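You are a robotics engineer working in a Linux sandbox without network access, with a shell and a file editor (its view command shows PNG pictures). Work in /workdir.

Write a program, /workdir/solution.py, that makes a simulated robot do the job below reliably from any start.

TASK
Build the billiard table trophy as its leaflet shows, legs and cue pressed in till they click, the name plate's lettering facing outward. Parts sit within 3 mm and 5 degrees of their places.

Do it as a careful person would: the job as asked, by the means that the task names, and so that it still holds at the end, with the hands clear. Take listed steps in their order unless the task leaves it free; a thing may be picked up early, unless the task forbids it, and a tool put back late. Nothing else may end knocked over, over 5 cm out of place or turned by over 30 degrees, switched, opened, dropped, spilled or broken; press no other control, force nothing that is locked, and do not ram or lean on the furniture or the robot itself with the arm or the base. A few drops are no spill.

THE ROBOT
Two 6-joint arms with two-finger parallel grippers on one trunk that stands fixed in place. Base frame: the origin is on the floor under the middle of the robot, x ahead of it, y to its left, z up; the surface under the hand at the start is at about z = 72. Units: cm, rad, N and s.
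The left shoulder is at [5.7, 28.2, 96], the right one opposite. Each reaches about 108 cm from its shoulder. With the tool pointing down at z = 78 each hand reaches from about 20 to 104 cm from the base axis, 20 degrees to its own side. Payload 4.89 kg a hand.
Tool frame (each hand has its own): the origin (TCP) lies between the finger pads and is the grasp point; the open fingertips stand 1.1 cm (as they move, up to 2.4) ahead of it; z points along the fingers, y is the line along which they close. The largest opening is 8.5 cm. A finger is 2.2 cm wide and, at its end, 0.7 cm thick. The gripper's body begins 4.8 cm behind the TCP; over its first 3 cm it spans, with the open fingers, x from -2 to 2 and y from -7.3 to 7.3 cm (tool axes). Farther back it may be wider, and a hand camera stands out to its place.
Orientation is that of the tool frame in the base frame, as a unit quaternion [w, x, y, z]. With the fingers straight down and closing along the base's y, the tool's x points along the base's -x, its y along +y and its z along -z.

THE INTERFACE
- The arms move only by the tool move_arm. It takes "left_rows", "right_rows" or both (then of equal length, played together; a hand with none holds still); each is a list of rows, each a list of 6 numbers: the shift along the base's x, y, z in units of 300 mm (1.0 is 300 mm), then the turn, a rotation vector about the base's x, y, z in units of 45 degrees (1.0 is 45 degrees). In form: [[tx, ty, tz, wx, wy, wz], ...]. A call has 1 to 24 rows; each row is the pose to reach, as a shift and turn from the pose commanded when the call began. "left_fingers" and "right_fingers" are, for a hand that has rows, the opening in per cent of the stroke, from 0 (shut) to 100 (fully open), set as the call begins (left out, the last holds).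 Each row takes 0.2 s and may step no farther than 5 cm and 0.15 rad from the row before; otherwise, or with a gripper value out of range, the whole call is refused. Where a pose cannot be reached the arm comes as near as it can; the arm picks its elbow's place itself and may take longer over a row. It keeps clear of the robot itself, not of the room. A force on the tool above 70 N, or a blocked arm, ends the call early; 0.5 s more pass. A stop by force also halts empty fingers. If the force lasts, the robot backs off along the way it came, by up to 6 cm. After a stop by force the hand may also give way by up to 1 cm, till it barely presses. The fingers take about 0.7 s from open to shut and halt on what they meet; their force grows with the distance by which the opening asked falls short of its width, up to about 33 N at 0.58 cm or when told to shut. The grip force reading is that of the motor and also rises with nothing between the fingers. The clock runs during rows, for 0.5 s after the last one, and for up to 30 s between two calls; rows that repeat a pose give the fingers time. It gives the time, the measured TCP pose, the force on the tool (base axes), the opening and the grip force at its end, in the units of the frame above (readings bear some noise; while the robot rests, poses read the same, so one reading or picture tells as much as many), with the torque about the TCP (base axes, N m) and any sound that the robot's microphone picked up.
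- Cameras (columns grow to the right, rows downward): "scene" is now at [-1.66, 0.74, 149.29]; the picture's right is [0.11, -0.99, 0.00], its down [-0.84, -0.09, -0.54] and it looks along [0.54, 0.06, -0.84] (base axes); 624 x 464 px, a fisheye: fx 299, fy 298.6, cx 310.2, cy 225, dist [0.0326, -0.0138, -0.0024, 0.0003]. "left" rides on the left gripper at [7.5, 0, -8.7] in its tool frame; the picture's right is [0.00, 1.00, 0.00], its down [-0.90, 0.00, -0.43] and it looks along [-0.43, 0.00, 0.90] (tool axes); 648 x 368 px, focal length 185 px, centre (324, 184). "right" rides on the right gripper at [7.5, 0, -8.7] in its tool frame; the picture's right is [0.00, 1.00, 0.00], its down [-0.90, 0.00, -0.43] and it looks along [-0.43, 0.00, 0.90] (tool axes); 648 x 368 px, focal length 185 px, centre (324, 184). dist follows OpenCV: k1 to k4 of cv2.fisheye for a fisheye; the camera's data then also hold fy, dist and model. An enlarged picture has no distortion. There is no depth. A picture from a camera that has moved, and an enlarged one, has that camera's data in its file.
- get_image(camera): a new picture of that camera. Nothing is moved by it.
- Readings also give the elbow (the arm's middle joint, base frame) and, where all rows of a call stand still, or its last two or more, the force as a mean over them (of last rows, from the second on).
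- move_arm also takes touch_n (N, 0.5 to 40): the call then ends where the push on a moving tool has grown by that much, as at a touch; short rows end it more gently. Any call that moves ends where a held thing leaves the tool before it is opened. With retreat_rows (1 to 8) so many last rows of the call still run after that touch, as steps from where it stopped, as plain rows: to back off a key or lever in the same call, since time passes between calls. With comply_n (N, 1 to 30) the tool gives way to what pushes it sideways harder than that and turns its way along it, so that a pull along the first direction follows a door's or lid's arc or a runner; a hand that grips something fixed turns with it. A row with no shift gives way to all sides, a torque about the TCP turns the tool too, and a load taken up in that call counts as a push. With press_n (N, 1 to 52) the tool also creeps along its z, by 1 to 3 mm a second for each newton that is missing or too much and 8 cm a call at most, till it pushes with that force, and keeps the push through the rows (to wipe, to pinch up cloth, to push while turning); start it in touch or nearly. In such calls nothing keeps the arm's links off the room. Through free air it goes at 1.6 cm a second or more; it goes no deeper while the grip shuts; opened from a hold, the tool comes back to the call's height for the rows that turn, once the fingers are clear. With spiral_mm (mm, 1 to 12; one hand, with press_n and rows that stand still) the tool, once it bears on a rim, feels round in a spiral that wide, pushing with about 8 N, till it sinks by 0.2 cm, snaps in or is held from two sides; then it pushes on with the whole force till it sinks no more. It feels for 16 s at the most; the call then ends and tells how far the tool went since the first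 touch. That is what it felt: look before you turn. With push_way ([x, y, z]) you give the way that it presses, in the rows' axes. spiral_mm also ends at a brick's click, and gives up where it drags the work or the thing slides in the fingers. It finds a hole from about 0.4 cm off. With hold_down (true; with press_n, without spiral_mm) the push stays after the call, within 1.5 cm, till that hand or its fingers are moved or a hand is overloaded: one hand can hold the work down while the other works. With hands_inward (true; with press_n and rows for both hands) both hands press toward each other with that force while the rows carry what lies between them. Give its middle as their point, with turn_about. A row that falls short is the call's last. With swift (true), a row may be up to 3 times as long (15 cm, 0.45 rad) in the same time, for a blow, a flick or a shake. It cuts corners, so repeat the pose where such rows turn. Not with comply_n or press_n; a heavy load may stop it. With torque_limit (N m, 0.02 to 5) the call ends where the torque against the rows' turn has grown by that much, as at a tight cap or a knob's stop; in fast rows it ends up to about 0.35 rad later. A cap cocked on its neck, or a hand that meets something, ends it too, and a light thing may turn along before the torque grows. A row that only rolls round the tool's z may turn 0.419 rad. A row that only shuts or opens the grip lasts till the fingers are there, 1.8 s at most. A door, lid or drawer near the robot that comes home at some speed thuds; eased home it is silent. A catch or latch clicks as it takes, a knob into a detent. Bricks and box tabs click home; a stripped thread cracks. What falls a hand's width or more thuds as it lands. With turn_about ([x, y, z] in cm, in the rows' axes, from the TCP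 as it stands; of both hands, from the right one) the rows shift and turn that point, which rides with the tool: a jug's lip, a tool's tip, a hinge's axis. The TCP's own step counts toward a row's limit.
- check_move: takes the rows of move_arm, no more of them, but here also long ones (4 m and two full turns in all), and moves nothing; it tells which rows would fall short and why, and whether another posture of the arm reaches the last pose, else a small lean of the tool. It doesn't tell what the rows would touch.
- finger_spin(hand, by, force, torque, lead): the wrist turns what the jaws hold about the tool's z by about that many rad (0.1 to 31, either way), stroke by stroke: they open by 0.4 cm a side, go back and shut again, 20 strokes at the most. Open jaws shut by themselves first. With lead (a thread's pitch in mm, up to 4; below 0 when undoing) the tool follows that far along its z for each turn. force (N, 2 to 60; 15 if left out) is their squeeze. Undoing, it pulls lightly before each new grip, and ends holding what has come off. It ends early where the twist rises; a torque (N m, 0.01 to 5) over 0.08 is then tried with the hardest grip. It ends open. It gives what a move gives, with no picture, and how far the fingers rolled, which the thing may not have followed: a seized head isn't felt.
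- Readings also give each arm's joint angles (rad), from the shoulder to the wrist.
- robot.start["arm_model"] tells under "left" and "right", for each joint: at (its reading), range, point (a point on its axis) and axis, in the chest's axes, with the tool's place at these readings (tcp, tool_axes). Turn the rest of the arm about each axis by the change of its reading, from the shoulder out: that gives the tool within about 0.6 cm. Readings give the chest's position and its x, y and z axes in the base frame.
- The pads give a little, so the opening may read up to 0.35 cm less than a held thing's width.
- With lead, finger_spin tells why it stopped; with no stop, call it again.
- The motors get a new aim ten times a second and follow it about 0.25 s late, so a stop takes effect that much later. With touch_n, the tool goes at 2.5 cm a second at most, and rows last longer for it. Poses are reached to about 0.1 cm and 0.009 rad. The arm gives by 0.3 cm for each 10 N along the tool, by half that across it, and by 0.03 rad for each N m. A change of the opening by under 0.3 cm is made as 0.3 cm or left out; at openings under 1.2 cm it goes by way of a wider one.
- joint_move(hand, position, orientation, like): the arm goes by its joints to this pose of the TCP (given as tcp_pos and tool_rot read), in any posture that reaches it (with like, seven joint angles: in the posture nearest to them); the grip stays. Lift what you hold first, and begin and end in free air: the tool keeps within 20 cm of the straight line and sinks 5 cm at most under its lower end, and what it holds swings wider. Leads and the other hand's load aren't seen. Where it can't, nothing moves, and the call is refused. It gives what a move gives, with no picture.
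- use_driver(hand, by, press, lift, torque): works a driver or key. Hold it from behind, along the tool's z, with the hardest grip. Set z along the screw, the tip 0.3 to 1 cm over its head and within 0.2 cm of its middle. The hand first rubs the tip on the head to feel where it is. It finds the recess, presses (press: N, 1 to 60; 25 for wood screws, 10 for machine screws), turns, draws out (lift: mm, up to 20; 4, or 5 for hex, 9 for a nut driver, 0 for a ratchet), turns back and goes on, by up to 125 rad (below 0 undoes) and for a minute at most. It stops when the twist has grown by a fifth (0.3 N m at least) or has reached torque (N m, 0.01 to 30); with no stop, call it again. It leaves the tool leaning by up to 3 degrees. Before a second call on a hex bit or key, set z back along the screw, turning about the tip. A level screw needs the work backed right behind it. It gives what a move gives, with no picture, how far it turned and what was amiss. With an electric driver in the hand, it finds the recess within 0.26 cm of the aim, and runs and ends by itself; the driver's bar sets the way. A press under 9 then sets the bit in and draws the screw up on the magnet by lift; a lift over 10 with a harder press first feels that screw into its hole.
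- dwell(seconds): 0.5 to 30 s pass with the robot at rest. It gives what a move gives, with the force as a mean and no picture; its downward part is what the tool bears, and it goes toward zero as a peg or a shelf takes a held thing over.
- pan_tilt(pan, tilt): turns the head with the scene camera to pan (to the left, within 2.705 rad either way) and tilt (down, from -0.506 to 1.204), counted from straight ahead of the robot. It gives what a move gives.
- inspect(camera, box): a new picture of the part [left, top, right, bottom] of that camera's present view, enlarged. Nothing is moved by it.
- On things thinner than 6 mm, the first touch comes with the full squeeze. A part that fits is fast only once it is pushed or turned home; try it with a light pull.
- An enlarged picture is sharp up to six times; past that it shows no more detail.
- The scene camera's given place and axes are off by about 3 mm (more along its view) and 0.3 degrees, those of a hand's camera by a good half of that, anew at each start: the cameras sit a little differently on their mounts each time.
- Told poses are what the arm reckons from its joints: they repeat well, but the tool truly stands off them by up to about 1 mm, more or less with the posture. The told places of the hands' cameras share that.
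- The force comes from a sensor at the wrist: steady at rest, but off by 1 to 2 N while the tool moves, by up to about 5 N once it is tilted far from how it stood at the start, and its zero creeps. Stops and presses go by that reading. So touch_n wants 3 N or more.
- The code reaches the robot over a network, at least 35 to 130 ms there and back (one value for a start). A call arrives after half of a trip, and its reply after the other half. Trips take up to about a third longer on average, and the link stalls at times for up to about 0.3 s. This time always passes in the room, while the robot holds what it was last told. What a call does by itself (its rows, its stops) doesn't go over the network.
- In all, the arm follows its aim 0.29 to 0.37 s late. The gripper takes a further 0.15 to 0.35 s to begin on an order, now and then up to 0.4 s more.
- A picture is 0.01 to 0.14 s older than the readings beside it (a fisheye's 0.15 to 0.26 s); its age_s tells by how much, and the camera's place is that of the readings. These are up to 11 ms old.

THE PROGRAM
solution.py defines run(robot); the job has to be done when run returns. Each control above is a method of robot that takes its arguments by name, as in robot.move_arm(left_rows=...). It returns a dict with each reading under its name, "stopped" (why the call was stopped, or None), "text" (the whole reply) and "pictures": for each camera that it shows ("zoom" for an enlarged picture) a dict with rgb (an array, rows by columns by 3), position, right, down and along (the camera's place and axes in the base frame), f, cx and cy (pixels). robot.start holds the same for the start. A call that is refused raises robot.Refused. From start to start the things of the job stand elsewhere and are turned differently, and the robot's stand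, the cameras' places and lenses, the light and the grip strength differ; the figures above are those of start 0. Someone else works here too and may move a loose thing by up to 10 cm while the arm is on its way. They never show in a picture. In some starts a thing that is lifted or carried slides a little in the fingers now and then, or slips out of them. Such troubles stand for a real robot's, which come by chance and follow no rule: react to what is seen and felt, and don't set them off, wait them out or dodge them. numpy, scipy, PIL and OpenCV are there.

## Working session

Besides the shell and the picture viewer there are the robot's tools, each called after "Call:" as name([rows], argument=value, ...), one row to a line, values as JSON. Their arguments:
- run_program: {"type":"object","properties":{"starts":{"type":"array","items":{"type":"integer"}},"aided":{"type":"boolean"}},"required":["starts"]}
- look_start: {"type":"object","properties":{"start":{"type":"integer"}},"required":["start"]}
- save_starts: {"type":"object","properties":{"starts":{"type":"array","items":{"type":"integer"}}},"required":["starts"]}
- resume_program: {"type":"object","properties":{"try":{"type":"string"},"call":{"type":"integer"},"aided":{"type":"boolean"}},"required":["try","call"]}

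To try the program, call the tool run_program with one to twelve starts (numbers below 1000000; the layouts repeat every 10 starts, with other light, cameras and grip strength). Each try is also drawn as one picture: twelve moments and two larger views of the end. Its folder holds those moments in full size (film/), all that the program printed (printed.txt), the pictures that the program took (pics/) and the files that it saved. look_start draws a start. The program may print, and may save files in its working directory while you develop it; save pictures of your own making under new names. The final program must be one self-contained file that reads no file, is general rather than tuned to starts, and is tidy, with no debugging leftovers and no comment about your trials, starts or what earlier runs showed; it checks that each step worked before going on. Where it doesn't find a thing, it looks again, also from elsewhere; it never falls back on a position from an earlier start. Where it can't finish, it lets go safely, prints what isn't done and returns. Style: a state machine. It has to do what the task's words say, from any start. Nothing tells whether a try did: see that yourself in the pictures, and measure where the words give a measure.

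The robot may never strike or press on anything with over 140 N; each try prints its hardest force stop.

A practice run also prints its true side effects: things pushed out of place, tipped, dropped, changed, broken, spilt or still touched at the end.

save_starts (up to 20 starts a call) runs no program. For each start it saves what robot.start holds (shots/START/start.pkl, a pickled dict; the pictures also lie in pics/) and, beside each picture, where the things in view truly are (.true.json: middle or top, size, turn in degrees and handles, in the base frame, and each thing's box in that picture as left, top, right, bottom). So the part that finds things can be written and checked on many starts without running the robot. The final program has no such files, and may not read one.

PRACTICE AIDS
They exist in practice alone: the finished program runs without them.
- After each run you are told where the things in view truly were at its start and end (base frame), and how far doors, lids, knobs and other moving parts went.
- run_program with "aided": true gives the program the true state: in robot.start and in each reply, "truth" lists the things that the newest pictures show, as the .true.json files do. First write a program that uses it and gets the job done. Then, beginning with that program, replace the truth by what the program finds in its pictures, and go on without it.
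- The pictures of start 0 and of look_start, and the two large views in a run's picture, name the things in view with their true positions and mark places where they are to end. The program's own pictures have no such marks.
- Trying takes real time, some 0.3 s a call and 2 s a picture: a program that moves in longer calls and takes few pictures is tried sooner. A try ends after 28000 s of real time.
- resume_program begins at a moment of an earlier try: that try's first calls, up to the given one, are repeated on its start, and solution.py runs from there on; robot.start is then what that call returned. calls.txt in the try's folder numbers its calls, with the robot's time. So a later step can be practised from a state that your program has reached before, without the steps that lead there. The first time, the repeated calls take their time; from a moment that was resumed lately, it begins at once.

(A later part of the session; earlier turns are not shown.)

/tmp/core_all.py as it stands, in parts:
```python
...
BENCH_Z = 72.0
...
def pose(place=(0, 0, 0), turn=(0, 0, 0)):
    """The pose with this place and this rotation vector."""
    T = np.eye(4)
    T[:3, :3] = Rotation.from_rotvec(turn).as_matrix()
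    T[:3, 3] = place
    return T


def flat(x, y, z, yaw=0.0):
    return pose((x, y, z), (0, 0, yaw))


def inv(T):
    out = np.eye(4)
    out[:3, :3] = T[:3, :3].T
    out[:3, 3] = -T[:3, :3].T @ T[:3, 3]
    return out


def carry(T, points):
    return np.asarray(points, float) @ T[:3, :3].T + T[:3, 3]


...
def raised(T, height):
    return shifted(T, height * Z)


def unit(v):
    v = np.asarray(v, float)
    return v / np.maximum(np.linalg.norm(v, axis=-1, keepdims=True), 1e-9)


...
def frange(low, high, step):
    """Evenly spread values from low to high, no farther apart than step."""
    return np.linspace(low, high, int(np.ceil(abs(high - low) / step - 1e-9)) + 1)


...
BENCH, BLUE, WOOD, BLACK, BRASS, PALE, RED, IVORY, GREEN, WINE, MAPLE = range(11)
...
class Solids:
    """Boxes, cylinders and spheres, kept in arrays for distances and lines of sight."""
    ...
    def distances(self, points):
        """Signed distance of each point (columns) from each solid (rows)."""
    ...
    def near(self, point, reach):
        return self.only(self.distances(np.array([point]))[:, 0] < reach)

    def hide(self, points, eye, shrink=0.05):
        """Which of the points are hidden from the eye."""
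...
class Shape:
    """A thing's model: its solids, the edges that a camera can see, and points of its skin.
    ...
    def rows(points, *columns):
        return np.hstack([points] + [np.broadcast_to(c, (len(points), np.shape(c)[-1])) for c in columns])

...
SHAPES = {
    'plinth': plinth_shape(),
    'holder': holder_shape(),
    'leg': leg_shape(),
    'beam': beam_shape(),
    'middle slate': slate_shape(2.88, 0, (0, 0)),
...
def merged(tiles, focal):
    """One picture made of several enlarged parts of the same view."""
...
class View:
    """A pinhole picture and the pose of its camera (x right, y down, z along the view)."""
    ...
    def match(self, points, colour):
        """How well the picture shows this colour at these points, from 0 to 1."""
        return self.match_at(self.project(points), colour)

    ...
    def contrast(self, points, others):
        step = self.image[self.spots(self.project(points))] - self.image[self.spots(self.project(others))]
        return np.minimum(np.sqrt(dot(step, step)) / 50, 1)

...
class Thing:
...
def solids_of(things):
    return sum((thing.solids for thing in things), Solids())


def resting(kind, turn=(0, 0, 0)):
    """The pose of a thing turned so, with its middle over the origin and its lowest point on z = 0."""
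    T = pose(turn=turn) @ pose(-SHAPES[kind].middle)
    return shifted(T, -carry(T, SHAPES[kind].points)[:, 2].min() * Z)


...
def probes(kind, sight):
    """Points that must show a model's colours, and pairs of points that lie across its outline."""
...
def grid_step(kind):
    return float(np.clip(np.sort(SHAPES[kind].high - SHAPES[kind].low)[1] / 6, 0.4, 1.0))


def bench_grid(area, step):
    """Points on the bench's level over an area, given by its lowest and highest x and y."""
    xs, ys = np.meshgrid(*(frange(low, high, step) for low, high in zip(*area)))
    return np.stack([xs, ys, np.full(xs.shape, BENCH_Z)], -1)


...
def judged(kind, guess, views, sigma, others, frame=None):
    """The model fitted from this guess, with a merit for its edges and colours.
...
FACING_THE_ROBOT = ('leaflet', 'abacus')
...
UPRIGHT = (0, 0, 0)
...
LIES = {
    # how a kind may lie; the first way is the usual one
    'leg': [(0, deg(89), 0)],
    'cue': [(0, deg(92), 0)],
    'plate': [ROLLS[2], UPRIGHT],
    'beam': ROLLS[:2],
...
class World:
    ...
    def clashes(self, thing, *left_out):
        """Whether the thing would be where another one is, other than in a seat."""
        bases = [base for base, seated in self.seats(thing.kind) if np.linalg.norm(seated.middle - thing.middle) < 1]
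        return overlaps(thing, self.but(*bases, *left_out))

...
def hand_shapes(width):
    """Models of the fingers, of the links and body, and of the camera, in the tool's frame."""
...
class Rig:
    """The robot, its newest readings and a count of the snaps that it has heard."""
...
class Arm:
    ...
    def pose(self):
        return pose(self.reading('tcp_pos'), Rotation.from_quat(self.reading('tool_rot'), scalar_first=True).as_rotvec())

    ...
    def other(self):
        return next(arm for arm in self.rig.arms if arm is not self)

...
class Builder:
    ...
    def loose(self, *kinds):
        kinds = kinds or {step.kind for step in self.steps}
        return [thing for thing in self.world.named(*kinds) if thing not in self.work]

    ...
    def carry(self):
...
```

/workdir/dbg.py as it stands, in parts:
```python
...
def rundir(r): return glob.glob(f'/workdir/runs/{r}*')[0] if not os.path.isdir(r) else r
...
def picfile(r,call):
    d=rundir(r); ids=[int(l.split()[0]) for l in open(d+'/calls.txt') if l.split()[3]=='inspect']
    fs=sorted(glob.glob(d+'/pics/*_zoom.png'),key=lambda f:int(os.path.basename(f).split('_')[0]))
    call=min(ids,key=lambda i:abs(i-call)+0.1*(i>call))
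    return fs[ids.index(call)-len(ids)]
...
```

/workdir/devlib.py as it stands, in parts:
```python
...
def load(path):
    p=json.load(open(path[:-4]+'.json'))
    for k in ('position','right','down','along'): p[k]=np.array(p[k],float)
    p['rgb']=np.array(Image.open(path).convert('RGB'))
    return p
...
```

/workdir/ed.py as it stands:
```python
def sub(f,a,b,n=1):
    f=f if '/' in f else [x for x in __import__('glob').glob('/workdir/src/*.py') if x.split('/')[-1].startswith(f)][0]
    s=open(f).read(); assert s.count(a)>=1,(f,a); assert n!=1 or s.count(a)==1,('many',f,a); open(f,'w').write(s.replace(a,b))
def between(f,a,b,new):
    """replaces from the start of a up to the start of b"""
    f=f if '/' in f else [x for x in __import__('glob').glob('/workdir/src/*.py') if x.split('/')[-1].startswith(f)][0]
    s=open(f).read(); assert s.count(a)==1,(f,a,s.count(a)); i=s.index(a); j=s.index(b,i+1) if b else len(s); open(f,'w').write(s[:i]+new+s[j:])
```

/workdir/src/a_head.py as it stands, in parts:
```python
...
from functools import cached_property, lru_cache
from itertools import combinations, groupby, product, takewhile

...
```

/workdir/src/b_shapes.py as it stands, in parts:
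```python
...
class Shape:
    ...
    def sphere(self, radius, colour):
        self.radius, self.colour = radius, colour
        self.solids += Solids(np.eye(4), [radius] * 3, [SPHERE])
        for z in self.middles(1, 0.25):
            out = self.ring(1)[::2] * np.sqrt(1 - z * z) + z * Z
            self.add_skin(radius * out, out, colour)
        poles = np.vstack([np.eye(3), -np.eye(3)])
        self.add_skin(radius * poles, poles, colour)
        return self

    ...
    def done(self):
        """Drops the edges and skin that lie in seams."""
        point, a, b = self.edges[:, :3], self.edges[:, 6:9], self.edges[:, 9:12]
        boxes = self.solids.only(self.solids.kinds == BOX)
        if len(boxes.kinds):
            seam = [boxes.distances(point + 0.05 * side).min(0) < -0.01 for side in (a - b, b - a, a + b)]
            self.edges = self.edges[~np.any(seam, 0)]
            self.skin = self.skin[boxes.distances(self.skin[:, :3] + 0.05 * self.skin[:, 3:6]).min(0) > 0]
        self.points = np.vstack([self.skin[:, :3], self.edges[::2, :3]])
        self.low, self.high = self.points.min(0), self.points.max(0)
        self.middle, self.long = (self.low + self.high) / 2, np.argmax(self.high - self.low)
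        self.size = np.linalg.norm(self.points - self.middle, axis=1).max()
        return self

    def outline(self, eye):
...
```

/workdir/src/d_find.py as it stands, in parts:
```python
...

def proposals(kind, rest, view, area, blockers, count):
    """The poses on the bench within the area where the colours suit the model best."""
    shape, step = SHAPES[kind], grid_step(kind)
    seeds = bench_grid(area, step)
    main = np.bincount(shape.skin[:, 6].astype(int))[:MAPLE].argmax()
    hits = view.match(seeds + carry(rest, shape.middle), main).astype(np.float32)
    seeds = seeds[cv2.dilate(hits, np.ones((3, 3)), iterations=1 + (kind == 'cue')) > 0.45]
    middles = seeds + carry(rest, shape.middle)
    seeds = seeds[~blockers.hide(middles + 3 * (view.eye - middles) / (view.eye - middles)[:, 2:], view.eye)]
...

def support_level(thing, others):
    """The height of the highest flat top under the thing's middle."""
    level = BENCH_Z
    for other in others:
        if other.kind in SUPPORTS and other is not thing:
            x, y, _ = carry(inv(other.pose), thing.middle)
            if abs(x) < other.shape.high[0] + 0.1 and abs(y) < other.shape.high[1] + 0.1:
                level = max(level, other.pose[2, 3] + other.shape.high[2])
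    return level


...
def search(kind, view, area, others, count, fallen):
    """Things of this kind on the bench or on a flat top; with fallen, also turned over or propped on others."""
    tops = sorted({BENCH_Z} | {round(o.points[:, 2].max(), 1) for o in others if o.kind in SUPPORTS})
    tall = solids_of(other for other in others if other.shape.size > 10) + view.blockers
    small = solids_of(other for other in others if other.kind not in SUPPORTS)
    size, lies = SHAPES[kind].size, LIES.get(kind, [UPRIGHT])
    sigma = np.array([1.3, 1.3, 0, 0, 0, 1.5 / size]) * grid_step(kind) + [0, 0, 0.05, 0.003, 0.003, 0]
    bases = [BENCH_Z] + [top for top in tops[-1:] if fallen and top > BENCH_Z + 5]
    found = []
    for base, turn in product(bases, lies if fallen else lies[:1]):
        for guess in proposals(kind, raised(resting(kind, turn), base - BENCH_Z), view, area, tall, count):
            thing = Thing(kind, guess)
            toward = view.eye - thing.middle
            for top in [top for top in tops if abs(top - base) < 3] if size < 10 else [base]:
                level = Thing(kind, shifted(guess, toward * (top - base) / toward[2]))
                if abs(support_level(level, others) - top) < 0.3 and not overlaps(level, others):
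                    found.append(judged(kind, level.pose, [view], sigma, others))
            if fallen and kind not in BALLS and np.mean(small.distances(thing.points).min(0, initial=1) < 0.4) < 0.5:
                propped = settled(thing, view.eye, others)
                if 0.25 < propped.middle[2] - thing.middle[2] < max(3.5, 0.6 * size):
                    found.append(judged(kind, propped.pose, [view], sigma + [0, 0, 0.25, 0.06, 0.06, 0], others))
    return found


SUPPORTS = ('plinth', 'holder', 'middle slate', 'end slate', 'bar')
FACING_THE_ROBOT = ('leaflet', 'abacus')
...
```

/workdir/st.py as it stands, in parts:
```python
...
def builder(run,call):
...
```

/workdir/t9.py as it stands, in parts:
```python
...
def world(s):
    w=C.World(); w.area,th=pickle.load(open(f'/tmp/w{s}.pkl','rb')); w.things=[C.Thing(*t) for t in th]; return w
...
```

```bash
cd /workdir; cat src/c_vision.py | cut -c1-170; cat st.py; ls faults; cat faults/drop2.py
```

```text
# ---------------------------------------------------------------------------- pictures

COLOUR_MODEL = np.array([
    # colour, share, then mean and spread of log(red/green), log(blue/green) and log(green), the bench's being 0
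    (BENCH, 0.87, -0.01, 0.01, 0.05, 0.03, 0.05, 0.10),
    (BENCH, 0.13, 0.08, -0.21, -0.18, 0.04, 0.10, 0.13),
    (BLUE, 0.51, -1.12, 0.77, -0.38, 0.14, 0.05, 0.14),
    (BLUE, 0.25, -0.85, 0.65, -0.33, 0.11, 0.05, 0.12),
    (BLUE, 0.24, -0.58, 0.61, -1.16, 0.30, 0.15, 0.41),
    (WOOD, 0.24, 0.26, -0.19, -0.81, 0.05, 0.14, 0.25),
    (WOOD, 0.21, 0.36, -0.58, -0.99, 0.05, 0.25, 0.25),
    (WOOD, 0.18, 0.45, -1.37, -1.25, 0.05, 0.29, 0.29),
    (WOOD, 0.17, 0.12, 0.04, -0.51, 0.06, 0.09, 0.20),
    (WOOD, 0.12, -0.06, 0.20, -0.09, 0.06, 0.06, 0.19),
    (WOOD, 0.08, 0.52, -0.73, -2.02, 0.09, 0.23, 0.25),
    (BLACK, 0.54, -0.05, 0.15, -0.90, 0.04, 0.06, 0.33),
    (BLACK, 0.36, 0.31, -0.69, -1.97, 0.06, 0.12, 0.24),
    (BLACK, 0.10, 0.17, -0.45, -1.43, 0.06, 0.23, 0.30),
    (BRASS, 0.40, 0.14, -1.29, -0.56, 0.04, 0.37, 0.28),
    (BRASS, 0.29, 0.26, -2.13, -0.51, 0.07, 0.47, 0.21),
    (BRASS, 0.21, 0.05, -0.40, -0.26, 0.05, 0.22, 0.34),
    (BRASS, 0.10, 0.29, -1.00, -1.26, 0.08, 0.48, 0.40),
    (PALE, 0.77, -0.17, 0.25, 0.18, 0.03, 0.05, 0.14),
    (PALE, 0.16, 0.09, -0.23, -0.67, 0.06, 0.20, 0.28),
    (PALE, 0.07, -0.12, 0.16, -0.79, 0.04, 0.07, 0.40),
    (RED, 0.67, 1.61, -0.82, -1.95, 0.39, 0.48, 0.35),
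    (RED, 0.33, 0.87, -0.44, -1.09, 0.24, 0.54, 0.34),
    (IVORY, 0.72, -0.14, 0.20, 0.16, 0.04, 0.06, 0.15),
    (IVORY, 0.28, 0.00, -0.04, -0.30, 0.09, 0.19, 0.24),
    (GREEN, 1.00, -0.70, -0.42, -1.60, 0.15, 0.15, 0.30),
])


def colour_table():
    """For each step of red/green, blue/green and brightness, how likely each colour is."""
    steps = np.stack(np.meshgrid(*[np.arange(n) for n in COLOUR_STEPS], indexing='ij'), -1)
    features = (steps / COLOUR_SCALE + COLOUR_LOW).astype(np.float32)
    table = np.zeros(COLOUR_STEPS + (MAPLE + 1,), np.float32)
    for colour, share, *figures in COLOUR_MODEL:
        off = (features - figures[:3]) / figures[3:]
        table[..., int(colour)] += share ** 0.5 / np.prod(figures[3:]) * (1 + dot(off, off) / 9) ** -4.5
    table[..., WINE] = table[..., [RED, WOOD]].max(-1)          # lacquer looks paler from a low angle
    table[..., MAPLE] = table[..., [BENCH, BRASS]].max(-1)
    return (table / table.max(-1, keepdims=True)) ** 0.4


COLOUR_STEPS, COLOUR_SCALE, COLOUR_LOW = (100, 72, 24), np.array([36, 22, 6.5]), np.array([-1.3, -2.1, -3.0])
COLOUR_TABLE = colour_table()


def bench_colour(rgb):
    """The colour that the bench has in a picture; all other colours are judged against it."""
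    pixels = rgb.reshape(-1, 3) + 4.0
    red, blue = np.log(pixels[:, 0] / pixels[:, 1]), np.log(pixels[:, 2] / pixels[:, 1])
    like = (red > 0.1) & (red < 0.45) & (blue > -0.7) & (blue < -0.15) & (pixels[:, 1] > 90)
    return np.median(pixels[like], axis=0) - 4 if like.sum() > 500 else np.array([185.0, 145.0, 100.0])


def merged(tiles, focal):
    """One picture made of several enlarged parts of the same view."""
    spans = [(np.array([[0, 0], t['rgb'].shape[1::-1]]) - [t['cx'], t['cy']]) * focal / t['f'] for t in tiles]
    low, high = np.floor(np.min(spans, axis=(0, 1))), np.ceil(np.max(spans, axis=(0, 1)))
    size = tuple((high - low).astype(int))
    rgb = np.zeros(size[::-1] + (3,), np.uint8)
    for tile, span in zip(tiles, spans):
        scale = focal / tile['f']
        warp = np.column_stack([scale * np.eye(2), span[0] - low + (scale - 1) / 2])
        cv2.warpAffine(tile['rgb'], warp, size, rgb, cv2.INTER_LINEAR, cv2.BORDER_TRANSPARENT)
    return dict(tiles[0], rgb=rgb, f=focal, cx=-low[0], cy=-low[1])


class View:
    """A pinhole picture and the pose of its camera (x right, y down, z along the view)."""

    def __init__(self, picture, bench, correction=np.eye(4), blockers=Solids()):
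        axes = np.column_stack([picture[name] for name in ('right', 'down', 'along')])
        self.told = pose(picture['position'], Rotation.from_matrix(axes).as_rotvec())
        self.camera = self.told @ correction
        self.focal = picture['f']
        self.centre = np.array([picture['cx'], picture['cy']]) - 0.5
        self.image = picture['rgb'].astype(np.float32)
        cv2.GaussianBlur(self.image, (0, 0), 0.8, self.image)
        self.size = np.array(self.image.shape[1::-1])
        self.bench, self.blockers = bench, blockers
        self.id = CLOCK[1]  # DBG

    @cached_property
    def cells(self):
        """Each pixel's row in the table of colours."""
        cells = np.zeros(self.image.shape[:2], np.int32)
        for top in range(0, len(cells), 128):
            band, first = cells[top:top + 128], max(top - 1, 0)
            smooth = cv2.blur(self.image[first:top + 129], (3, 3))[top - first:][:128]
            red, green, blue = cv2.split(np.log(smooth / self.bench.astype(np.float32) + 0.04))
            for feature, low, scale, steps in zip((red - green, blue - green, green), COLOUR_LOW, COLOUR_SCALE, COLOUR_STEPS):
                band[:] = band * steps + np.clip(np.rint((feature - low) * scale), 0, steps - 1)
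        return cells

    def spots(self, pixels):
        return tuple(np.clip(np.rint(pixels[..., k]), 0, self.size[k] - 1).astype(int) for k in (1, 0))

    def match(self, points, colour):
        """How well the picture shows this colour at these points, from 0 to 1."""
        return self.match_at(self.project(points), colour)

    def match_at(self, pixels, colour):
        return COLOUR_TABLE.reshape(-1, MAPLE + 1)[self.cells[self.spots(pixels)], colour] * self.shows(pixels, 0)

    def contrast(self, points, others):
        step = self.image[self.spots(self.project(points))] - self.image[self.spots(self.project(others))]
        return np.minimum(np.sqrt(dot(step, step)) / 50, 1)

    @property
    def eye(self):
        return self.camera[:3, 3]

    def project(self, points):
        q = (points - self.eye) @ self.camera[:3, :3]
        return self.centre + self.focal * q[..., :2] / np.maximum(q[..., 2:], 0.5)

    def shows(self, pixels, margin=3):
        return np.all((pixels > margin) & (pixels < self.size - 1 - margin), axis=-1)

    def on_level(self, pixel, z):
        ray = self.camera[:3, :3] @ np.append((np.asarray(pixel) - self.centre) / self.focal, 1)
        return self.eye + ray * (z - self.eye[2]) / ray[2]

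    def sample(self, image, pixels):
        pixels = pixels.astype(np.float32)
        return cv2.remap(image, pixels[..., 0], pixels[..., 1], cv2.INTER_LINEAR, borderMode=cv2.BORDER_REPLICATE)


@dataclass
class Fit:
    """A model's fitted pose, the shares of its edges that are found there and in sight, and where they were found."""
    pose: np.ndarray
    quality: float = 0.0
    seen: float = 0.0
    marks: list = field(default_factory=list)


class EdgeSearch:
    """The edges of a model at one pose, and how sharply the pictures change across each of them."""
    STEP = 0.5
    BIAS = 0.5          # px by which blur moves the sharpest edge toward its dark side

    def __init__(self, shape, T, views, blockers, frame, reach):
        parts = [self.gather(shape, T, view, blockers, frame) for view in views]
        self.views, self.parts = views, parts
        self.rates = np.vstack([p['rates'] for p in parts])
        self.weight = np.concatenate([p['weight'] for p in parts])
        self.whole = max(p['whole'] for p in parts)
        self.count = len(self.weight)
        if self.count:
            self.spread = np.linalg.norm(self.rates * reach, axis=1)
            half = int(np.clip(2.5 * np.percentile(self.spread, 90) + 5, 6, 90) / self.STEP)
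            self.offsets = np.arange(-half, half + 1) * self.STEP
            profiles = [self.profiles(view, part) for view, part in zip(views, parts) if len(part['weight'])]
            self.strength, self.lean, self.suited = np.concatenate(profiles, axis=1)

    @staticmethod
    def gather(shape, T, view, blockers, frame):
        eye = carry(inv(T), view.eye)
        rows = shape.outline(eye)
        if not shape.radius:
            rows = rows[~shape.solids.hide(rows[:, :3] + 0.12 * unit(eye - rows[:, :3]), eye)]
        whole = rows[:, 10].sum()
        points = carry(T, rows[:, :3])
        keep = view.shows(view.project(points), 5)
        beside = points + 0.1 * unit(rows[:, 6:9]) @ T[:3, :3].T
        keep[keep] = ~(blockers + view.blockers).hide(beside[keep] + 0.05 * unit(view.eye - points[keep]), view.eye, 0)
        rows, points = rows[keep], points[keep]
        pixels = view.project(points)
        along, outward = (view.project(points + 0.01 * rows[:, k:k + 3] @ T[:3, :3].T) - pixels for k in (3, 6))
        normal = unit(along)[:, ::-1] * [1, -1]
        normal *= np.where(dot(normal, outward) < 0, -1, 1)[:, None]
        pull = np.column_stack([dot(normal, view.project(points + 0.01 * axis) - pixels) * 100 for axis in np.eye(3)])
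        rates = np.hstack([pull @ frame[:3, :3], np.cross(points - frame[:3, 3], pull) @ frame[:3, :3]])
        return dict(points=points, pixels=pixels, normal=normal, rates=rates, colour=rows[:, 9].astype(int),
                    weight=rows[:, 10], plain=rows[:, 10] < 1, whole=whole)

    def profiles(self, view, part):
        normal = part['normal'][:, None]
        line = part['pixels'][:, None] + self.offsets[None, :, None] * normal
        across = normal[..., ::-1] * [1, -1]
        colours = sum(view.sample(view.image, line + k * across) for k in (-1.5, 0, 1.5)) / 3
        change, lean = np.zeros((2,) + line.shape[:2])
        change[:, 2:-2] = np.linalg.norm(colours[:, 4:] - colours[:, :-4], axis=2)
        light = colours.sum(2) + 15
        lean[:, 4:-4] = (light[:, :-8] - light[:, 8:]) / (light[:, :-8] + light[:, 8:])
        own = view.match_at(line, part['colour'][:, None])
        suited = (0.3 + 0.7 * np.roll(own, 6, axis=1)) * (1 - 0.35 * np.roll(own, -6, axis=1))
        return change / (change + 18) * view.shows(line, 1), lean, np.where(part['plain'][:, None], 1, suited)

    def scores(self, steps, slack):
        """How well each of these changes of the pose puts the model's edges on those of the pictures."""
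        width = max(1, int(round(slack / self.STEP)))
        table = cv2.blur(maximum_filter1d(self.strength * self.suited, width + 1, axis=1), (width | 1, 1))
        index = np.rint(steps @ self.rates.T / self.STEP).astype(int) + len(self.offsets) // 2
        return table[np.arange(self.count), np.clip(index, 0, len(self.offsets) - 1)] @ self.weight

    def best_step(self, reach, rng):
        """A search by chance over the changes of pose, narrowed round the best ones."""
        centres, width = np.zeros((1, 6)), 1.0
        spread = np.median(self.spread)
        while True:
            count = 2500 if width == 1 else 800
            steps = np.vstack([centres, centres[rng.integers(len(centres), size=count)]
                               + rng.normal(size=(count, 6)) * reach * width])
            score = self.scores(steps, 0.35 * width * spread) / self.weight.sum()
            score -= 0.004 * np.sum((steps / reach) ** 2, axis=1)
            centres = steps[np.argsort(-score)[:12]]
            if width * spread < 1.5:
                return centres[0]
            width *= 0.45

    def nearest(self, step, window):
        """For each edge, the offset and strength of the best mark near where this step puts it."""
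        s, rows = self.strength, np.arange(self.count)
        peak = np.zeros(s.shape, bool)
        peak[:, 1:-1] = (s[:, 1:-1] >= s[:, :-2]) & (s[:, 1:-1] > s[:, 2:])
        merit = peak * s * np.exp(-0.5 * ((self.offsets - (self.rates @ step)[:, None]) / window) ** 2)
        k = np.clip(merit.argmax(1), 1, s.shape[1] - 2)
        left, middle, right = s[rows, k - 1], s[rows, k], s[rows, k + 1]
        fine = np.clip((left - right) / np.minimum(2 * (left - 2 * middle + right), -1e-9), -0.5, 0.5)
        return self.offsets[k] + fine * self.STEP - self.BIAS * self.lean[rows, k], middle * (merit.max(1) > 0)


def fit_shape(shape, guess, views, sigma, blockers=Solids(), frame=None, rounds=3):
    """Fits a model to the pictures, starting from a guess.

    sigma tells how far off the guess may be, along and about the axes of frame.
    """
    if frame is None:
        frame = pose(carry(guess, shape.middle))
    sigma = np.maximum(sigma, 1e-5)
    rng = np.random.default_rng(0)
    total = np.zeros(6)

    def moved(change):
        return frame @ pose(change[:3], change[3:]) @ inv(frame) @ guess

    for turn in range(rounds):
        reach = sigma * (1, 0.25, 0.0)[min(turn, 2)] + 1e-6
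        edges = EdgeSearch(shape, moved(total), views, blockers, frame @ pose(total[:3]), reach)
        if edges.count < 8:
            return Fit(guess)
        step = edges.best_step(reach, rng) if turn < 2 else np.zeros(6)
        for window in (3.0, 2.0, 1.5, 1.2):
            offsets, strength = edges.nearest(step, window)
            for _ in range(2):
                miss = offsets - edges.rates @ step
                weight = edges.weight * np.clip(strength / 0.6, 0, 1) ** 2 / (1 + (2 * miss / window) ** 2) ** 2
                trust = weight / (0.5 ** 2 * max(1, weight.sum() / 60))
                pull = edges.rates.T * trust
                if shape.radius:        # a ball's outline swells or shrinks with the light, so its size tells little
                    pull -= np.outer(pull.sum(1), trust) / (trust.sum() + 1)
                    miss -= np.clip(np.median(miss), -1.5, 1.5)
                normal = pull @ edges.rates + np.diag(sigma ** -2)
                step = np.linalg.solve(normal, pull @ offsets - total / sigma ** 2)
        total += step
    found = np.clip((strength - 0.2) / 0.25, 0, 1) * np.exp(-0.5 * (miss / 1.3) ** 2)
    marks, first = [], 0
    for part in edges.parts:
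        rows = slice(first, first + len(part['weight']))
        marks.append((carry(inv(moved(total - step)), part['points']), part['pixels'] + offsets[rows, None] * part['normal'],
                      part['normal'], weight[rows]))
        first = rows.stop
    seen = min(1.0, edges.weight.sum() / edges.whole)
    if views[0].focal != 1400: pickle.dump(dict(call=CLOCK[1], views=[(v.id, v.camera, v.bench, vars(v.blockers)) for v in views], kind=next((k for k, s in SHAPES.items()
    return Fit(moved(total), found @ edges.weight / edges.weight.sum(), seen, marks)


def camera_error(views, fits):
    """How a hand's camera truly sits, and the plinth's pose, from the plinth's edges in several views."""
    start = fits[0].pose
    sigma = np.array([0.2] * 3 + [0.004] * 3 + [1, 1, 0.05, 0.002, 0.002, 0.1] + [0.03] * 3 * len(views))
    start = flat(*start[:2, 3], BENCH_Z, yaw_of(start))

    def misses(values):
        error, plinth, drifts = pose(*values[:6].reshape(2, 3)), start @ pose(*values[6:12].reshape(2, 3)), values[12:].reshape(-1, 3)
        rows = [values / sigma]
        for view, fit, drift in zip(views, fits, drifts):
            points, pixels, normals, weights = fit.marks[0]
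            view.camera = shifted(view.told, drift) @ error
            rows.append(dot(view.project(carry(plinth, points)) - pixels, normals) * np.sqrt(60 * weights / weights.sum()) / 0.5)
        return np.concatenate(rows)

    values = least_squares(misses, 0 * sigma, x_scale=sigma).x
    note('  drifts', values[12:], 'cost', np.sum(misses(values) ** 2))  # DBG
    return pose(*values[:6].reshape(2, 3)), start @ pose(*values[6:12].reshape(2, 3))


"""offline Builder from a dumped state"""
import pickle,glob,types
from devlib import *
C=core()
def builder(run,call):
    d=glob.glob(f'/workdir/runs/{run}*')[0]
    S=pickle.load(open(f'{d}/state{call}.pkl','rb'))
    robot=types.SimpleNamespace(start=pickle.load(open(sorted(glob.glob('/workdir/shots/*/start.pkl'))[0],'rb')))
    B=C.Builder(robot)
    B.world.area=S['area']; B.world.things=[C.Thing(k,p,m,1.0,e) for k,p,m,e in S['things']]
    for s,i in zip(B.steps,S['parts']): s.part=None if i is None else B.world.things[i]
    B.scene=types.SimpleNamespace(eye=np.array([-1.,0,149])); return B
drop.py
drop2.py
fallen.py
nogrip.py
shift.py
# practice only: lets go of parts in awkward poses.  _args[2:] = stepname,x,y,z,yaw,roll,pitch ...  (x,y in the plinth's frame if P is put before x)
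def _install(B,specs):
    queue=[s.split(',') for s in specs]
    def wrap(name):
        real=getattr(B,name)
        def state():
            q=next((q for q in queue if q[0]==B.step.name.replace(' ','_')),None)
            if q is None: return real()
            queue.remove(q); arm,part=B.arm,B.part
            rel=q[1].startswith('P'); x,y,z,yaw,roll,pitch=[float(v.lstrip('P')) for v in q[1:]]
            now=arm.pose@B.pick.held
            ways=[]
            for flip in (0,np.pi):
                R=flat(0,0,0,deg(yaw)+flip-yaw_of(now))@pose(turn=turn_of(now))
                T=pose(turn=deg(pitch)*R[:3,:3]@Y*(abs(R[2,1])<.7)+deg(pitch)*R[:3,:3]@Z*(abs(R[2,1])>=.7))@R@pose(turn=(deg(roll),0,0))@pose(-part.shape.middle)
                P=carry(B.plinth.pose,(x,y,0)) if rel else np.array([x,y,0])
                T=pose((P[0],P[1],BENCH_Z+z))@T
                ways.append(T@inv(B.pick.held))
            tool=min(ways,key=lambda T:abs(arm.posture(T).spin)+max(0,arm.posture(T).stretch-78))
            B.travel(arm,tool); note('  FAULT',q,arm.pose@B.pick.held)
            arm.grip(min(arm.width+2.5,STROKE))
        setattr(B,name,state)
    wrap('carry')
_install(B,_args[2:])
```

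```bash
cd /workdir; sed -n 30,80p dbg.py; cat devlib.py at.py ed.py; cat t38.py | head -30; ls runs/035_start65/*.pkl | tr '\n' ' '
```

```text
def survey(r,first=None):
    d=rundir(r); L=[l.split() for l in open(d+'/calls.txt')]
    k=[i for i,l in enumerate(L) if l[3]=='pan_tilt'][first or 0]
    ids=[]
    for l in L[k+2:]:
        if l[3]!='inspect': break
        ids.append(int(l[0]))
    return C.View(C.merged([load(picfile(r,i)) for i in ids],1400),C.bench_colour(load(d+'/pics/000_scene.png')['rgb']))
if __name__=='__main__':
    r=sys.argv[1]; R=records(r)
    if sys.argv[2]=='list':
        a,b=map(int,sys.argv[3:5])
        print(' '.join(f"{i}:{x['call']}:{x['kind']}" for i,x in enumerate(R) if a<=x['call']<=b))
    else:
        ims=[]
        for a in sys.argv[2:]:
            call,kind,*k=a.split(':'); k=int(k[0]) if k else 0
            rec=[x for x in R if x['call']==int(call) and str(x['kind']).startswith(kind)][-1]
            v=views(r,rec)[k]; ims.append(overlay(C,v,[(shape(rec['kind']),rec['pose'],solids(rec['blockers']))],1))
        stack([ims[i:i+2] for i in range(0,len(ims),2)],'/tmp/m.png')
import json, glob, numpy as np, cv2
from PIL import Image
def load(path):
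    p=json.load(open(path[:-4]+'.json'))
    for k in ('position','right','down','along'): p[k]=np.array(p[k],float)
    p['rgb']=np.array(Image.open(path).convert('RGB'))
    return p
def proj(p,X):
    d=np.asarray(X,float)-p['position']
    z=d@p['along']
    return np.stack([p['cx']+p['f']*(d@p['right'])/z, p['cy']+p['f']*(d@p['down'])/z],-1)
def back(p,uv,z):
    uv=np.asarray(uv,float)
    r=p['along']+((uv[...,0:1]-p['cx'])/p['f'])*p['right']+((uv[...,1:2]-p['cy'])/p['f'])*p['down']
    t=(z-p['position'][2])/r[...,2:3]
    return p['position']+t*r
def ortho(pics,x0,x1,y0,y1,z,s):
    xs=np.arange(x1,x0,-1/s); ys=np.arange(y1,y0,-1/s)
    X=np.stack(list(np.meshgrid(xs,ys,indexing='ij'))+[np.full((len(xs),len(ys)),z)],-1)
    out=np.zeros(X.shape,np.uint8)
    for p in pics:
        uv=proj(p,X).astype(np.float32); h,w=p['rgb'].shape[:2]
        m=(uv[...,0]>0)&(uv[...,0]<w-1)&(uv[...,1]>0)&(uv[...,1]<h-1)
        im=cv2.remap(p['rgb'],uv[...,0],uv[...,1],cv2.INTER_LINEAR)
        out[m]=im[m]
    return out
def plane(p,o,u,v,ur,vr,s,grid=1):
    """picture of the plane o+a*u+b*v, a in ur (to the right), b in vr (up), with tick marks"""
    a=np.arange(ur[0],ur[1],1/s); b=np.arange(vr[1],vr[0],-1/s)
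    X=np.array(o,float)+a[None,:,None]*np.array(u,float)+b[:,None,None]*np.array(v,float)
    uv=proj(p,X).astype(np.float32)
    im=cv2.remap(p['rgb'],uv[...,0],uv[...,1],cv2.INTER_CUBIC)
    im=(255*(im/255.)**0.7).astype(np.uint8)
    ov=im.copy()
    for k in np.arange(np.ceil(ur[0]),ur[1],grid):
        c=int(round((k-ur[0])*s)); ov[:,min(c,ov.shape[1]-1)]=(0,255,0); cv2.putText(im,'%g'%k,(c+2,10),0,0.35,(0,0,255),1)
    for k in np.arange(np.ceil(vr[0]),vr[1],grid):
        r=int(round((vr[1]-k)*s)); ov[min(r,ov.shape[0]-1),:]=(0,255,0); cv2.putText(im,'%g'%k,(0,r-2),0,0.35,(0,0,255),1)
    return cv2.addWeighted(im,0.7,ov,0.3,0)
def uvec(a): return np.array([np.cos(np.radians(a)),np.sin(np.radians(a)),0])
def stack(rows,path):
    rows=[np.hstack([np.pad(i,((0,max(j.shape[0] for j in r)-i.shape[0]),(0,4),(0,0))) for i in r]) for r in rows]
    w=max(r.shape[1] for r in rows)
    Image.fromarray(np.vstack([np.pad(r,((0,4),(0,w-r.shape[1]),(0,0))) for r in rows])).save(path)
def core(*names):
    import types,sys
    m=types.ModuleType('core'); sys.modules['core']=m
    src=''.join(open(f).read() for f in sorted(glob.glob('/workdir/src/*.py')))
    open('/tmp/core_all.py','w').write(src)
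    exec(compile(src,'/tmp/core_all.py','exec'),m.__dict__)
    return m
def overlay(C,view,items,scale=2,crop=None,gamma=0.7):
    """items: list of (shape, pose[, blockers])"""
    im=(255*(np.clip(view.image,0,255)/255.)**gamma).astype(np.uint8)
    im=cv2.resize(im,None,fx=scale,fy=scale,interpolation=cv2.INTER_CUBIC); allp=[]
    for it in items:
        p=C.EdgeSearch.gather(it[0],it[1],view,it[2] if len(it)>2 else C.Solids(),np.eye(4))
        for (u,v),w in zip(p['pixels'],p['weight']):
            cv2.circle(im,(int(round(((u+.5)*scale-.5)*8)),int(round(((v+.5)*scale-.5)*8))),8,(0,255,0) if w>.5 else (255,0,255),-1,cv2.LINE_AA,3)
        allp.append(p['pixels'])
    if crop is not None and len(np.vstack(allp)):
        P=np.vstack(allp)*scale; l,t=np.maximum(P.min(0)-crop,0).astype(int); r,b=(P.max(0)+crop).astype(int); im=im[t:b,l:r]
    return im
def pstr(C,T): return '(%.2f %.2f %.2f | %s)'%(*T[:3,3],' '.join('%.2f'%a for a in C.Rotation.from_matrix(T[:3,:3]).as_euler('xyz',degrees=True)))
def truth(s):
    T={}
    for c in ['scene','left','right']:
        for t in json.load(open(f'/workdir/shots/{s}/pics/000_{c}.true.json'))['things']: T[(t['name'],tuple(t['centre']))]=t
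    return list(T.values())
def true_pose(C,t):
    n=t['name']; x,y,z=t['centre']; a=np.radians(t['yaw'])
    if 'plinth' in n: return 'plinth',C.flat(x,y,z-1.3,a)
    if 'beam' in n: return 'beam',C.flat(x,y,z-1.9,a)
    if 'slate' in n: return n,C.flat(x,y,z-.42,a)
    if 'long' in n: return 'long rail',C.flat(x,y,z-.7,a+np.pi)@C.pose((0,-.2,0))
    if 'short' in n: return 'short rail',C.flat(x,y,z-.7,a+np.pi/2)@C.pose((0,-.2,0))
    if 'ball' in n: return n.split()[0]+' ball',C.flat(x,y,z)
    if 'plate' in n: return 'plate',C.flat(x,y,z-1.9,a)
    if 'leg' in n: return 'leg',C.flat(x,y,z,a)@C.pose(turn=(np.radians(t['tilt']),0,0))@C.pose((0,0,-3.1))
"""at.py RUN x y z radius [from to [max]] : crops round a point from all pictures that hold it -> /tmp/m.png"""
import sys,json
from dbg import *
from PIL import Image,ImageDraw
r=sys.argv[1]; P=np.array(list(map(float,sys.argv[2:5]))); rad=float(sys.argv[5])
a,b=map(int,sys.argv[6:8]) if len(sys.argv)>7 else (0,9999); most=int(sys.argv[8]) if len(sys.argv)>8 else 18
d=rundir(r); ids=[int(l.split()[0]) for l in open(d+'/calls.txt') if l.split()[3]=='inspect']
fs=sorted(glob.glob(d+'/pics/*_zoom.png'),key=lambda f:int(os.path.basename(f).split('_')[0]))
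out=[]
for i,f in zip(ids[::-1],fs[::-1]):
    if not a<=i<=b: continue
    p=load(f); q=np.array([p['right'],p['down'],p['along']])@(P-p['position'])
    if q[2]<2: continue
    u,v=p['cx']+p['f']*q[0]/q[2],p['cy']+p['f']*q[1]/q[2]; h,w=p['rgb'].shape[:2]
    if not(0<u<w and 0<v<h): continue
    s=p['f']*rad/q[2]
    im=Image.fromarray(p['rgb']).crop((int(u-s),int(v-s),int(u+s),int(v+s))).resize((200,200)); ImageDraw.Draw(im).text((3,3),str(i),fill=(0,255,0)); out.append(im)
out=out[::-1]; out=[out[k] for k in np.unique(np.linspace(0,len(out)-1,most).astype(int))]
M=Image.new('RGB',(1200,200*((len(out)+5)//6)))
for k,i in enumerate(out): M.paste(i,(k%6*200,k//6*200))
M.save('/tmp/m.png'); print(len(out))
def sub(f,a,b,n=1):
    f=f if '/' in f else [x for x in __import__('glob').glob('/workdir/src/*.py') if x.split('/')[-1].startswith(f)][0]
    s=open(f).read(); assert s.count(a)>=1,(f,a); assert n!=1 or s.count(a)==1,('many',f,a); open(f,'w').write(s.replace(a,b))
def between(f,a,b,new):
    """replaces from the start of a up to the start of b"""
    f=f if '/' in f else [x for x in __import__('glob').glob('/workdir/src/*.py') if x.split('/')[-1].startswith(f)][0]
    s=open(f).read(); assert s.count(a)==1,(f,a,s.count(a)); i=s.index(a); j=s.index(b,i+1) if b else len(s); open(f,'w').write(s[:i]+new+s[j:])
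from dbg import *
import sys
C.note=lambda *a: None
v=survey('029_start38')
W=C.World(); W.area=C.bench_area(v)
d=W.discover(v,np.array([(45.,30.),(75.,62.)]),only=['nut'])
for t in W.things: print('sure',t.kind,t.middle.round(1),round(t.merit,2))
for t in d[:12]: print('doubt',t.kind,t.middle.round(1),round(t.merit,2))
p=v.project(np.array([60,47,72.])).astype(int)
from PIL import Image
Image.fromarray(v.image[p[1]-250:p[1]+250,p[0]-350:p[0]+350].astype(np.uint8)).save('/tmp/m.png')
runs/035_start65/fits.pkl runs/035_start65/start.pkl runs/035_start65/state1038.pkl runs/035_start65/state1049.pkl runs/035_start65/state1053.pkl runs/035_start65/state1109.pkl runs/035_start65/state1120.pkl runs/035_start65/state1124.pkl runs/035_start65/state1181.pkl runs/035_start65/state1192.pkl runs/035_start65/state1196.pkl runs/035_start65/state130.pkl runs/035_start65/state168.pkl runs/035_start65/state210.pkl runs/035_start65/state239.pkl runs/035_start65/state265.pkl runs/035_start65/state29.pkl runs/035_start65/state292.pkl runs/035_start65/state322.pkl runs/035_start65/state337.pkl runs/035_start65/state351.pkl runs/035_start65/state361.pkl runs/035_start65/state377.pkl runs/035_start65/state394.pkl runs/035_start65/state409.pkl runs/035_start65/state425.pkl runs/035_start65/state436.pkl runs/035_start65/state450.pkl runs/035_start65/state464.pkl runs/035_start65/state478.pkl runs/035_start65/state492.pkl runs/035_start65/state506.pkl runs/035_start65/state520.pkl runs/035_start65/state534.pkl runs/035_start65/state550.pkl runs/035_start65/state561.pkl runs/035_start65/state571.pkl runs/035_start65/state581.pkl runs/035_start65/state591.pkl runs/035_start65/state601.pkl runs/035_start65/state615.pkl runs/035_start65/state625.pkl runs/035_start65/state640.pkl runs/035_start65/state654.pkl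 runs/035_start65/state668.pkl runs/035_start65/state684.pkl runs/035_start65/state700.pkl runs/035_start65/state71.pkl runs/035_start65/state717.pkl runs/035_start65/state732.pkl runs/035_start65/state747.pkl runs/035_start65/state763.pkl runs/035_start65/state777.pkl runs/035_start65/state788.pkl runs/035_start65/state798.pkl runs/035_start65/state813.pkl runs/035_start65/state828.pkl runs/035_start65/state843.pkl runs/035_start65/state847.pkl runs/035_start65/state86.pkl runs/035_start65/state869.pkl runs/035_start65/state876.pkl runs/035_start65/state90.pkl runs/035_start65/state953.pkl runs/035_start65/state964.pkl runs/035_start65/state968.pkl 
```

```bash
cd /workdir; cat > e21.py <<'EOF'
from ed import *
sub('b', """        self.radius, self.colour = radius, colour
""", """        self.radius = radius
""")
sub('b', """        self.size = np.linalg.norm(self.points - self.middle, axis=1).max()
""", """        self.size = np.linalg.norm(self.points - self.middle, axis=1).max()
        self.colour = np.bincount(self.skin[:, 6].astype(int))[:MAPLE].argmax()
""")
between('d', "def proposals(", "def support_level", '''def seeds(kind, view, area, heights, blockers):
    """Points so high over the area where the view shows the kind's main colour."""
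    points = bench_grid(area, grid_step(kind))[:, :, None] + np.outer(heights, Z)
    hits = view.match(points, SHAPES[kind].colour).astype(np.float32)
    points = points[cv2.dilate(hits, np.ones((3, 3)), iterations=1 + (kind == 'cue')).reshape(hits.shape) > 0.45]
    return points[~blockers.hide(points + 3 * (view.eye - points) / (view.eye - points)[:, 2:], view.eye)]


def proposals(kind, turns, middles, view):
    """Poses with the model's middle on one of the points, lying in one of these ways; those that suit the view best first."""
    shape = SHAPES[kind]
    rests = [T @ pose(-shape.middle) for T in turns]
    extent = np.linalg.norm(carry(rests[0], shape.points)[:, :2], axis=1).max()
    swing = 0.3 if kind in FACING_THE_ROBOT else np.pi
    yaws = [0.0] if extent < 2 else frange(-swing, swing, min(0.25, 1.5 * grid_step(kind) / extent))[1:] - np.pi / 2
    patches = np.rint(3 * unit(view.eye - middles)[:, :2]) @ [1, 10]
    found = [np.zeros((0, 6))]
    for patch in np.unique(patches):
        places = middles[patches == patch]
        toward = unit(view.eye - places.mean(0))
        for yaw, (way, rest) in product(yaws, enumerate(rests)):
            T = flat(0, 0, 0, yaw) @ rest
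            skin, colours, inner, outer = probes(kind, tuple(np.rint(3 * toward @ T[:3, :3])))
            skin, inner, outer = carry(T, skin), carry(T, inner), carry(T, outer)
            at = places[view.match(places[:, None] + skin[:12], colours[:12]).mean(1) > 0.35][:, None]
            score = view.match(at + skin, colours).mean(1) * view.contrast(at + inner, at + outer).mean(1)
            found.append(Shape.rows(np.column_stack([score, at[:, 0]]), [yaw, way])[score > 0.15])
    found = np.vstack(found)
    while len(found):
        _, x, y, z, yaw, way = found[found[:, 0].argmax()]
        yield flat(x, y, z, yaw) @ rests[int(way)]
        apart = np.linalg.norm(found[:, 1:4] - (x, y, z), axis=1) > max(1.3, 0.35 * extent)
        found = found[apart | (np.cos(found[:, 4] - yaw) < 0.93) | (found[:, 5] != way)]


''')
sub('d', """        for guess in proposals(kind, raised(resting(kind, turn), base - BENCH_Z), view, area, tall, count):
""", """        middles = seeds(kind, view, area, [base - BENCH_Z + carry(resting(kind, turn), SHAPES[kind].middle)[2]], tall)
        for guess in islice(proposals(kind, [pose(turn=turn)], middles, view), count):
""")
sub('a', "from itertools import combinations, groupby, product, takewhile", "from itertools import combinations, groupby, islice, product, takewhile")
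sub('d', """SUPPORTS = ('plinth'""", '''def search_aloft(kind, view, area, others, count):
    """Things of this kind that lean on others or are caught on them, at any height and slant."""
    shape, known = SHAPES[kind], solids_of(others).near(np.append(np.mean(area, 0), BENCH_Z), np.ptp(area))
    middles = seeds(kind, view, area, np.arange(2, 13, 2), view.blockers)
    room = np.concatenate([known.distances(some).min(0, initial=99) for some in np.array_split(middles, 20)])
    along = flat(0, 0, 0, -np.pi / 2 * (shape.long == 1))
    rolls = (0, -0.55, 0.55) if 'slate' in kind or kind == 'plate' else (0,)
    turns = [pose(turn=slant * Y) @ pose(turn=roll * X) @ along @ pose(turn=lie)
             for lie, slant, roll in product(LIES.get(kind, [UPRIGHT])[:2], (0, 0.45, 0.9), rolls)]
    guesses = islice(proposals(kind, turns, middles[(room > 0) & (room < 0.6 * shape.size + 1)], view), 10 * count)
    found = islice((thing for thing in (Thing(kind, guess) for guess in guesses) if is_new(thing, view, others)), count)
    for slack in (1, 0.4):
        sigma = slack * np.array([0.7, 0.7, 1.0, 0.15, 0.15, 0.1])
        found = sorted((judged(kind, thing.pose, [view], sigma, others) for thing in found), key=lambda thing: -thing.merit)[:8]
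    return found


def is_new(thing, view, others):
    """Whether the view shows enough of the thing's colours that no known thing of the same colour accounts for."""
    skin, alike = thing.shape.skin[::3], solids_of(other for other in others if other.shape.colour == thing.shape.colour)
    points = carry(thing.pose, skin[:, :3])
    matches = view.match(points, skin[:, 6].astype(int)) > 0.5
    return np.sum(matches & ~alike.hide(view.eye + 3 * (points - view.eye), view.eye, -0.3)) > 0.2 * matches.sum()


SUPPORTS = ('plinth\'''')
EOF
python3 e21.py; cat > t39.py <<'EOF'
from dbg import *
import sys,time,pickle
from st import builder
import st
C=st.C
C.note=lambda *a: None
def search_views(run):
    d=rundir(run); L=[l.split() for l in open(d+'/calls.txt')]
    out=[];i=0
    while i<len(L):
        j=i
        while j<len(L) and L[j][3]=='inspect': j+=1
        if j-i==9: out.append([int(l[0]) for l in L[i:j]])
        i=max(j,i+1)
    return out
def view_of(run,ids,S):
    pics=[load(picfile(run,i)) for i in ids]; p=C.merged(pics,pics[0]['f'])
    st0=pickle.load(open(rundir(run)+'/start.pkl','rb'))
    rig=C.Rig(__import__('types').SimpleNamespace(start=st0))
    best=None
    v=C.View(p,S['views'][0])
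    k=int(sys.argv[9]) if len(sys.argv)>9 else None
    log=open(rundir(run)+'/log.txt').read().split('\n')
    side=[l for l in log if 'vantage' in l and int(l.split()[0])<ids[0]][-1]
    k=0 if 'left' in side else 1
    tool=v.told@C.inv(rig.arms[k].mount)
    f,b,_=C.hand_shapes(8.5); h=f.solids+b.solids
    return C.View(p,S['views'][k],S['errors'][k],C.Solids(tool@h.poses,h.halves+.08,h.kinds)),np.array([float(x) for x in side.split('[')[1].split(']')[0].split()])
if __name__=='__main__':
    run='035_start65'; S=pickle.load(open(rundir(run)+'/state292.pkl','rb'))
    B=builder(run,292); B.world.things.remove([t for t in B.loose('end slate')][0])
    true=C.carry(C.pose((85.53,4.3,81.69),C.Rotation.from_euler('xyz',[-2.1,-31.9,-86],degrees=True).as_rotvec()),C.SHAPES['end slate'].middle)
    for ids in search_views(run)[int(sys.argv[1]):int(sys.argv[2])]:
        v,spot=view_of(run,ids,S); area=spot[:2]+[[-13],[13]]
        t=time.process_time(); F=C.search_aloft('end slate',v,area,B.world.things,30)
        F=[f for f in F if not B.world.clashes(f) and C.is_new(f,v,B.world.things)]
        T=C.Thing('end slate',C.pose((85.53,4.3,81.69),C.Rotation.from_euler('xyz',[-2.1,-31.9,-86],degrees=True).as_rotvec()))
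        j=C.judged('end slate',T.pose,[v],[.2,.2,.2,.02,.02,.02],B.world.things)
        print(ids[-1],'%.0fs'%(time.process_time()-t),'true m%.2f s%.2f'%(j.merit,j.seen),' '.join('%.2f@%.1f'%(f.merit,np.linalg.norm(f.middle-true)) for f in F[:4]),flush=True)
EOF
python3 t39.py 0 18 & python3 t39.py 18 40 > /tmp/o2; wait; cat /tmp/o2
```

```text
86 0s true m0.00 s0.00 
322 6s true m0.76 s1.00 0.31@5.3
337 8s true m0.81 s1.00 0.81@0.1 0.81@0.1 0.80@0.1 0.53@13.5
351 3s true m0.00 s0.00 
361 7s true m0.75 s1.00 0.75@0.1 0.52@0.1 0.39@4.3 0.38@0.7
377 5s true m0.83 s0.96 0.45@4.6 0.30@5.7 0.29@7.0 0.26@4.4
394 9s true m0.91 s0.72 0.56@0.0 0.52@11.2 0.49@6.6 0.47@1.4
409 5s true m0.83 s0.65 0.71@1.6 0.52@3.1
425 7s true m0.73 s0.71 0.73@0.1 0.73@0.1 0.71@0.1 0.39@1.0
450 3s true m0.45 s0.19 
464 3s true m0.38 s0.13 
478 6s true m0.91 s0.51 0.91@0.1 0.91@0.1 0.91@0.1 0.52@0.1
492 8s true m0.81 s0.82 0.80@0.1 0.80@0.1 0.80@0.1 0.49@6.2
506 6s true m0.76 s0.83 0.51@0.1 0.51@0.4 0.48@6.0 0.45@5.7
520 4s true m0.79 s0.73 0.79@0.1 0.51@0.1 0.40@5.9 0.20@8.0
534 8s true m0.84 s0.83 0.84@0.1 0.84@0.1 0.83@0.1 0.54@0.1
550 8s true m0.86 s0.96 0.86@0.2 0.86@0.2 0.45@0.9 0.43@0.8
561 3s true m0.45 s0.19 
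571 3s true m0.46 s0.19 
581 3s true m0.46 s0.19 
591 3s true m0.43 s0.17 
601 2s true m0.00 s0.00 0.22@27.1 0.09@28.0 0.07@27.6 0.07@29.8
615 3s true m0.00 s0.09 
625 4s true m0.00 s0.00 
640 4s true m0.00 s0.06 
654 7s true m0.84 s0.81 0.84@0.1 0.84@0.1 0.52@0.1 0.48@6.2
668 8s true m0.83 s0.83 0.83@0.1 0.82@0.1 0.80@0.1 0.53@0.1
684 4s true m0.86 s0.59 0.53@4.1 0.41@4.0
700 8s true m0.82 s0.83 0.81@0.1 0.81@0.1 0.52@0.1 0.47@0.4
717 5s true m0.76 s0.78 0.76@0.0
732 8s true m0.88 s0.99 0.88@0.1 0.88@0.1 0.58@0.1 0.54@0.3
747 5s true m0.87 s0.73 0.38@5.9 0.34@6.2
763 9s true m0.77 s0.84 0.78@0.1 0.78@0.1 0.78@0.1 0.50@0.1
777 5s true m0.73 s0.78 0.34@1.6 0.32@6.9 0.29@1.8
788 0s true m0.00 s0.00 
798 6s true m0.81 s0.78 0.34@3.5
813 7s true m0.88 s0.99 0.88@0.1 0.88@0.1 0.65@0.1 0.65@0.1
828 6s true m0.88 s1.00 0.88@0.1 0.66@0.1 0.30@7.6 0.24@6.1
843 7s true m0.85 s0.99 0.85@0.1 0.85@0.1 0.85@0.1 0.62@0.1
869 5s true m0.03 s0.91 0.58@5.4 0.58@5.4 0.58@5.4 0.52@5.4
```

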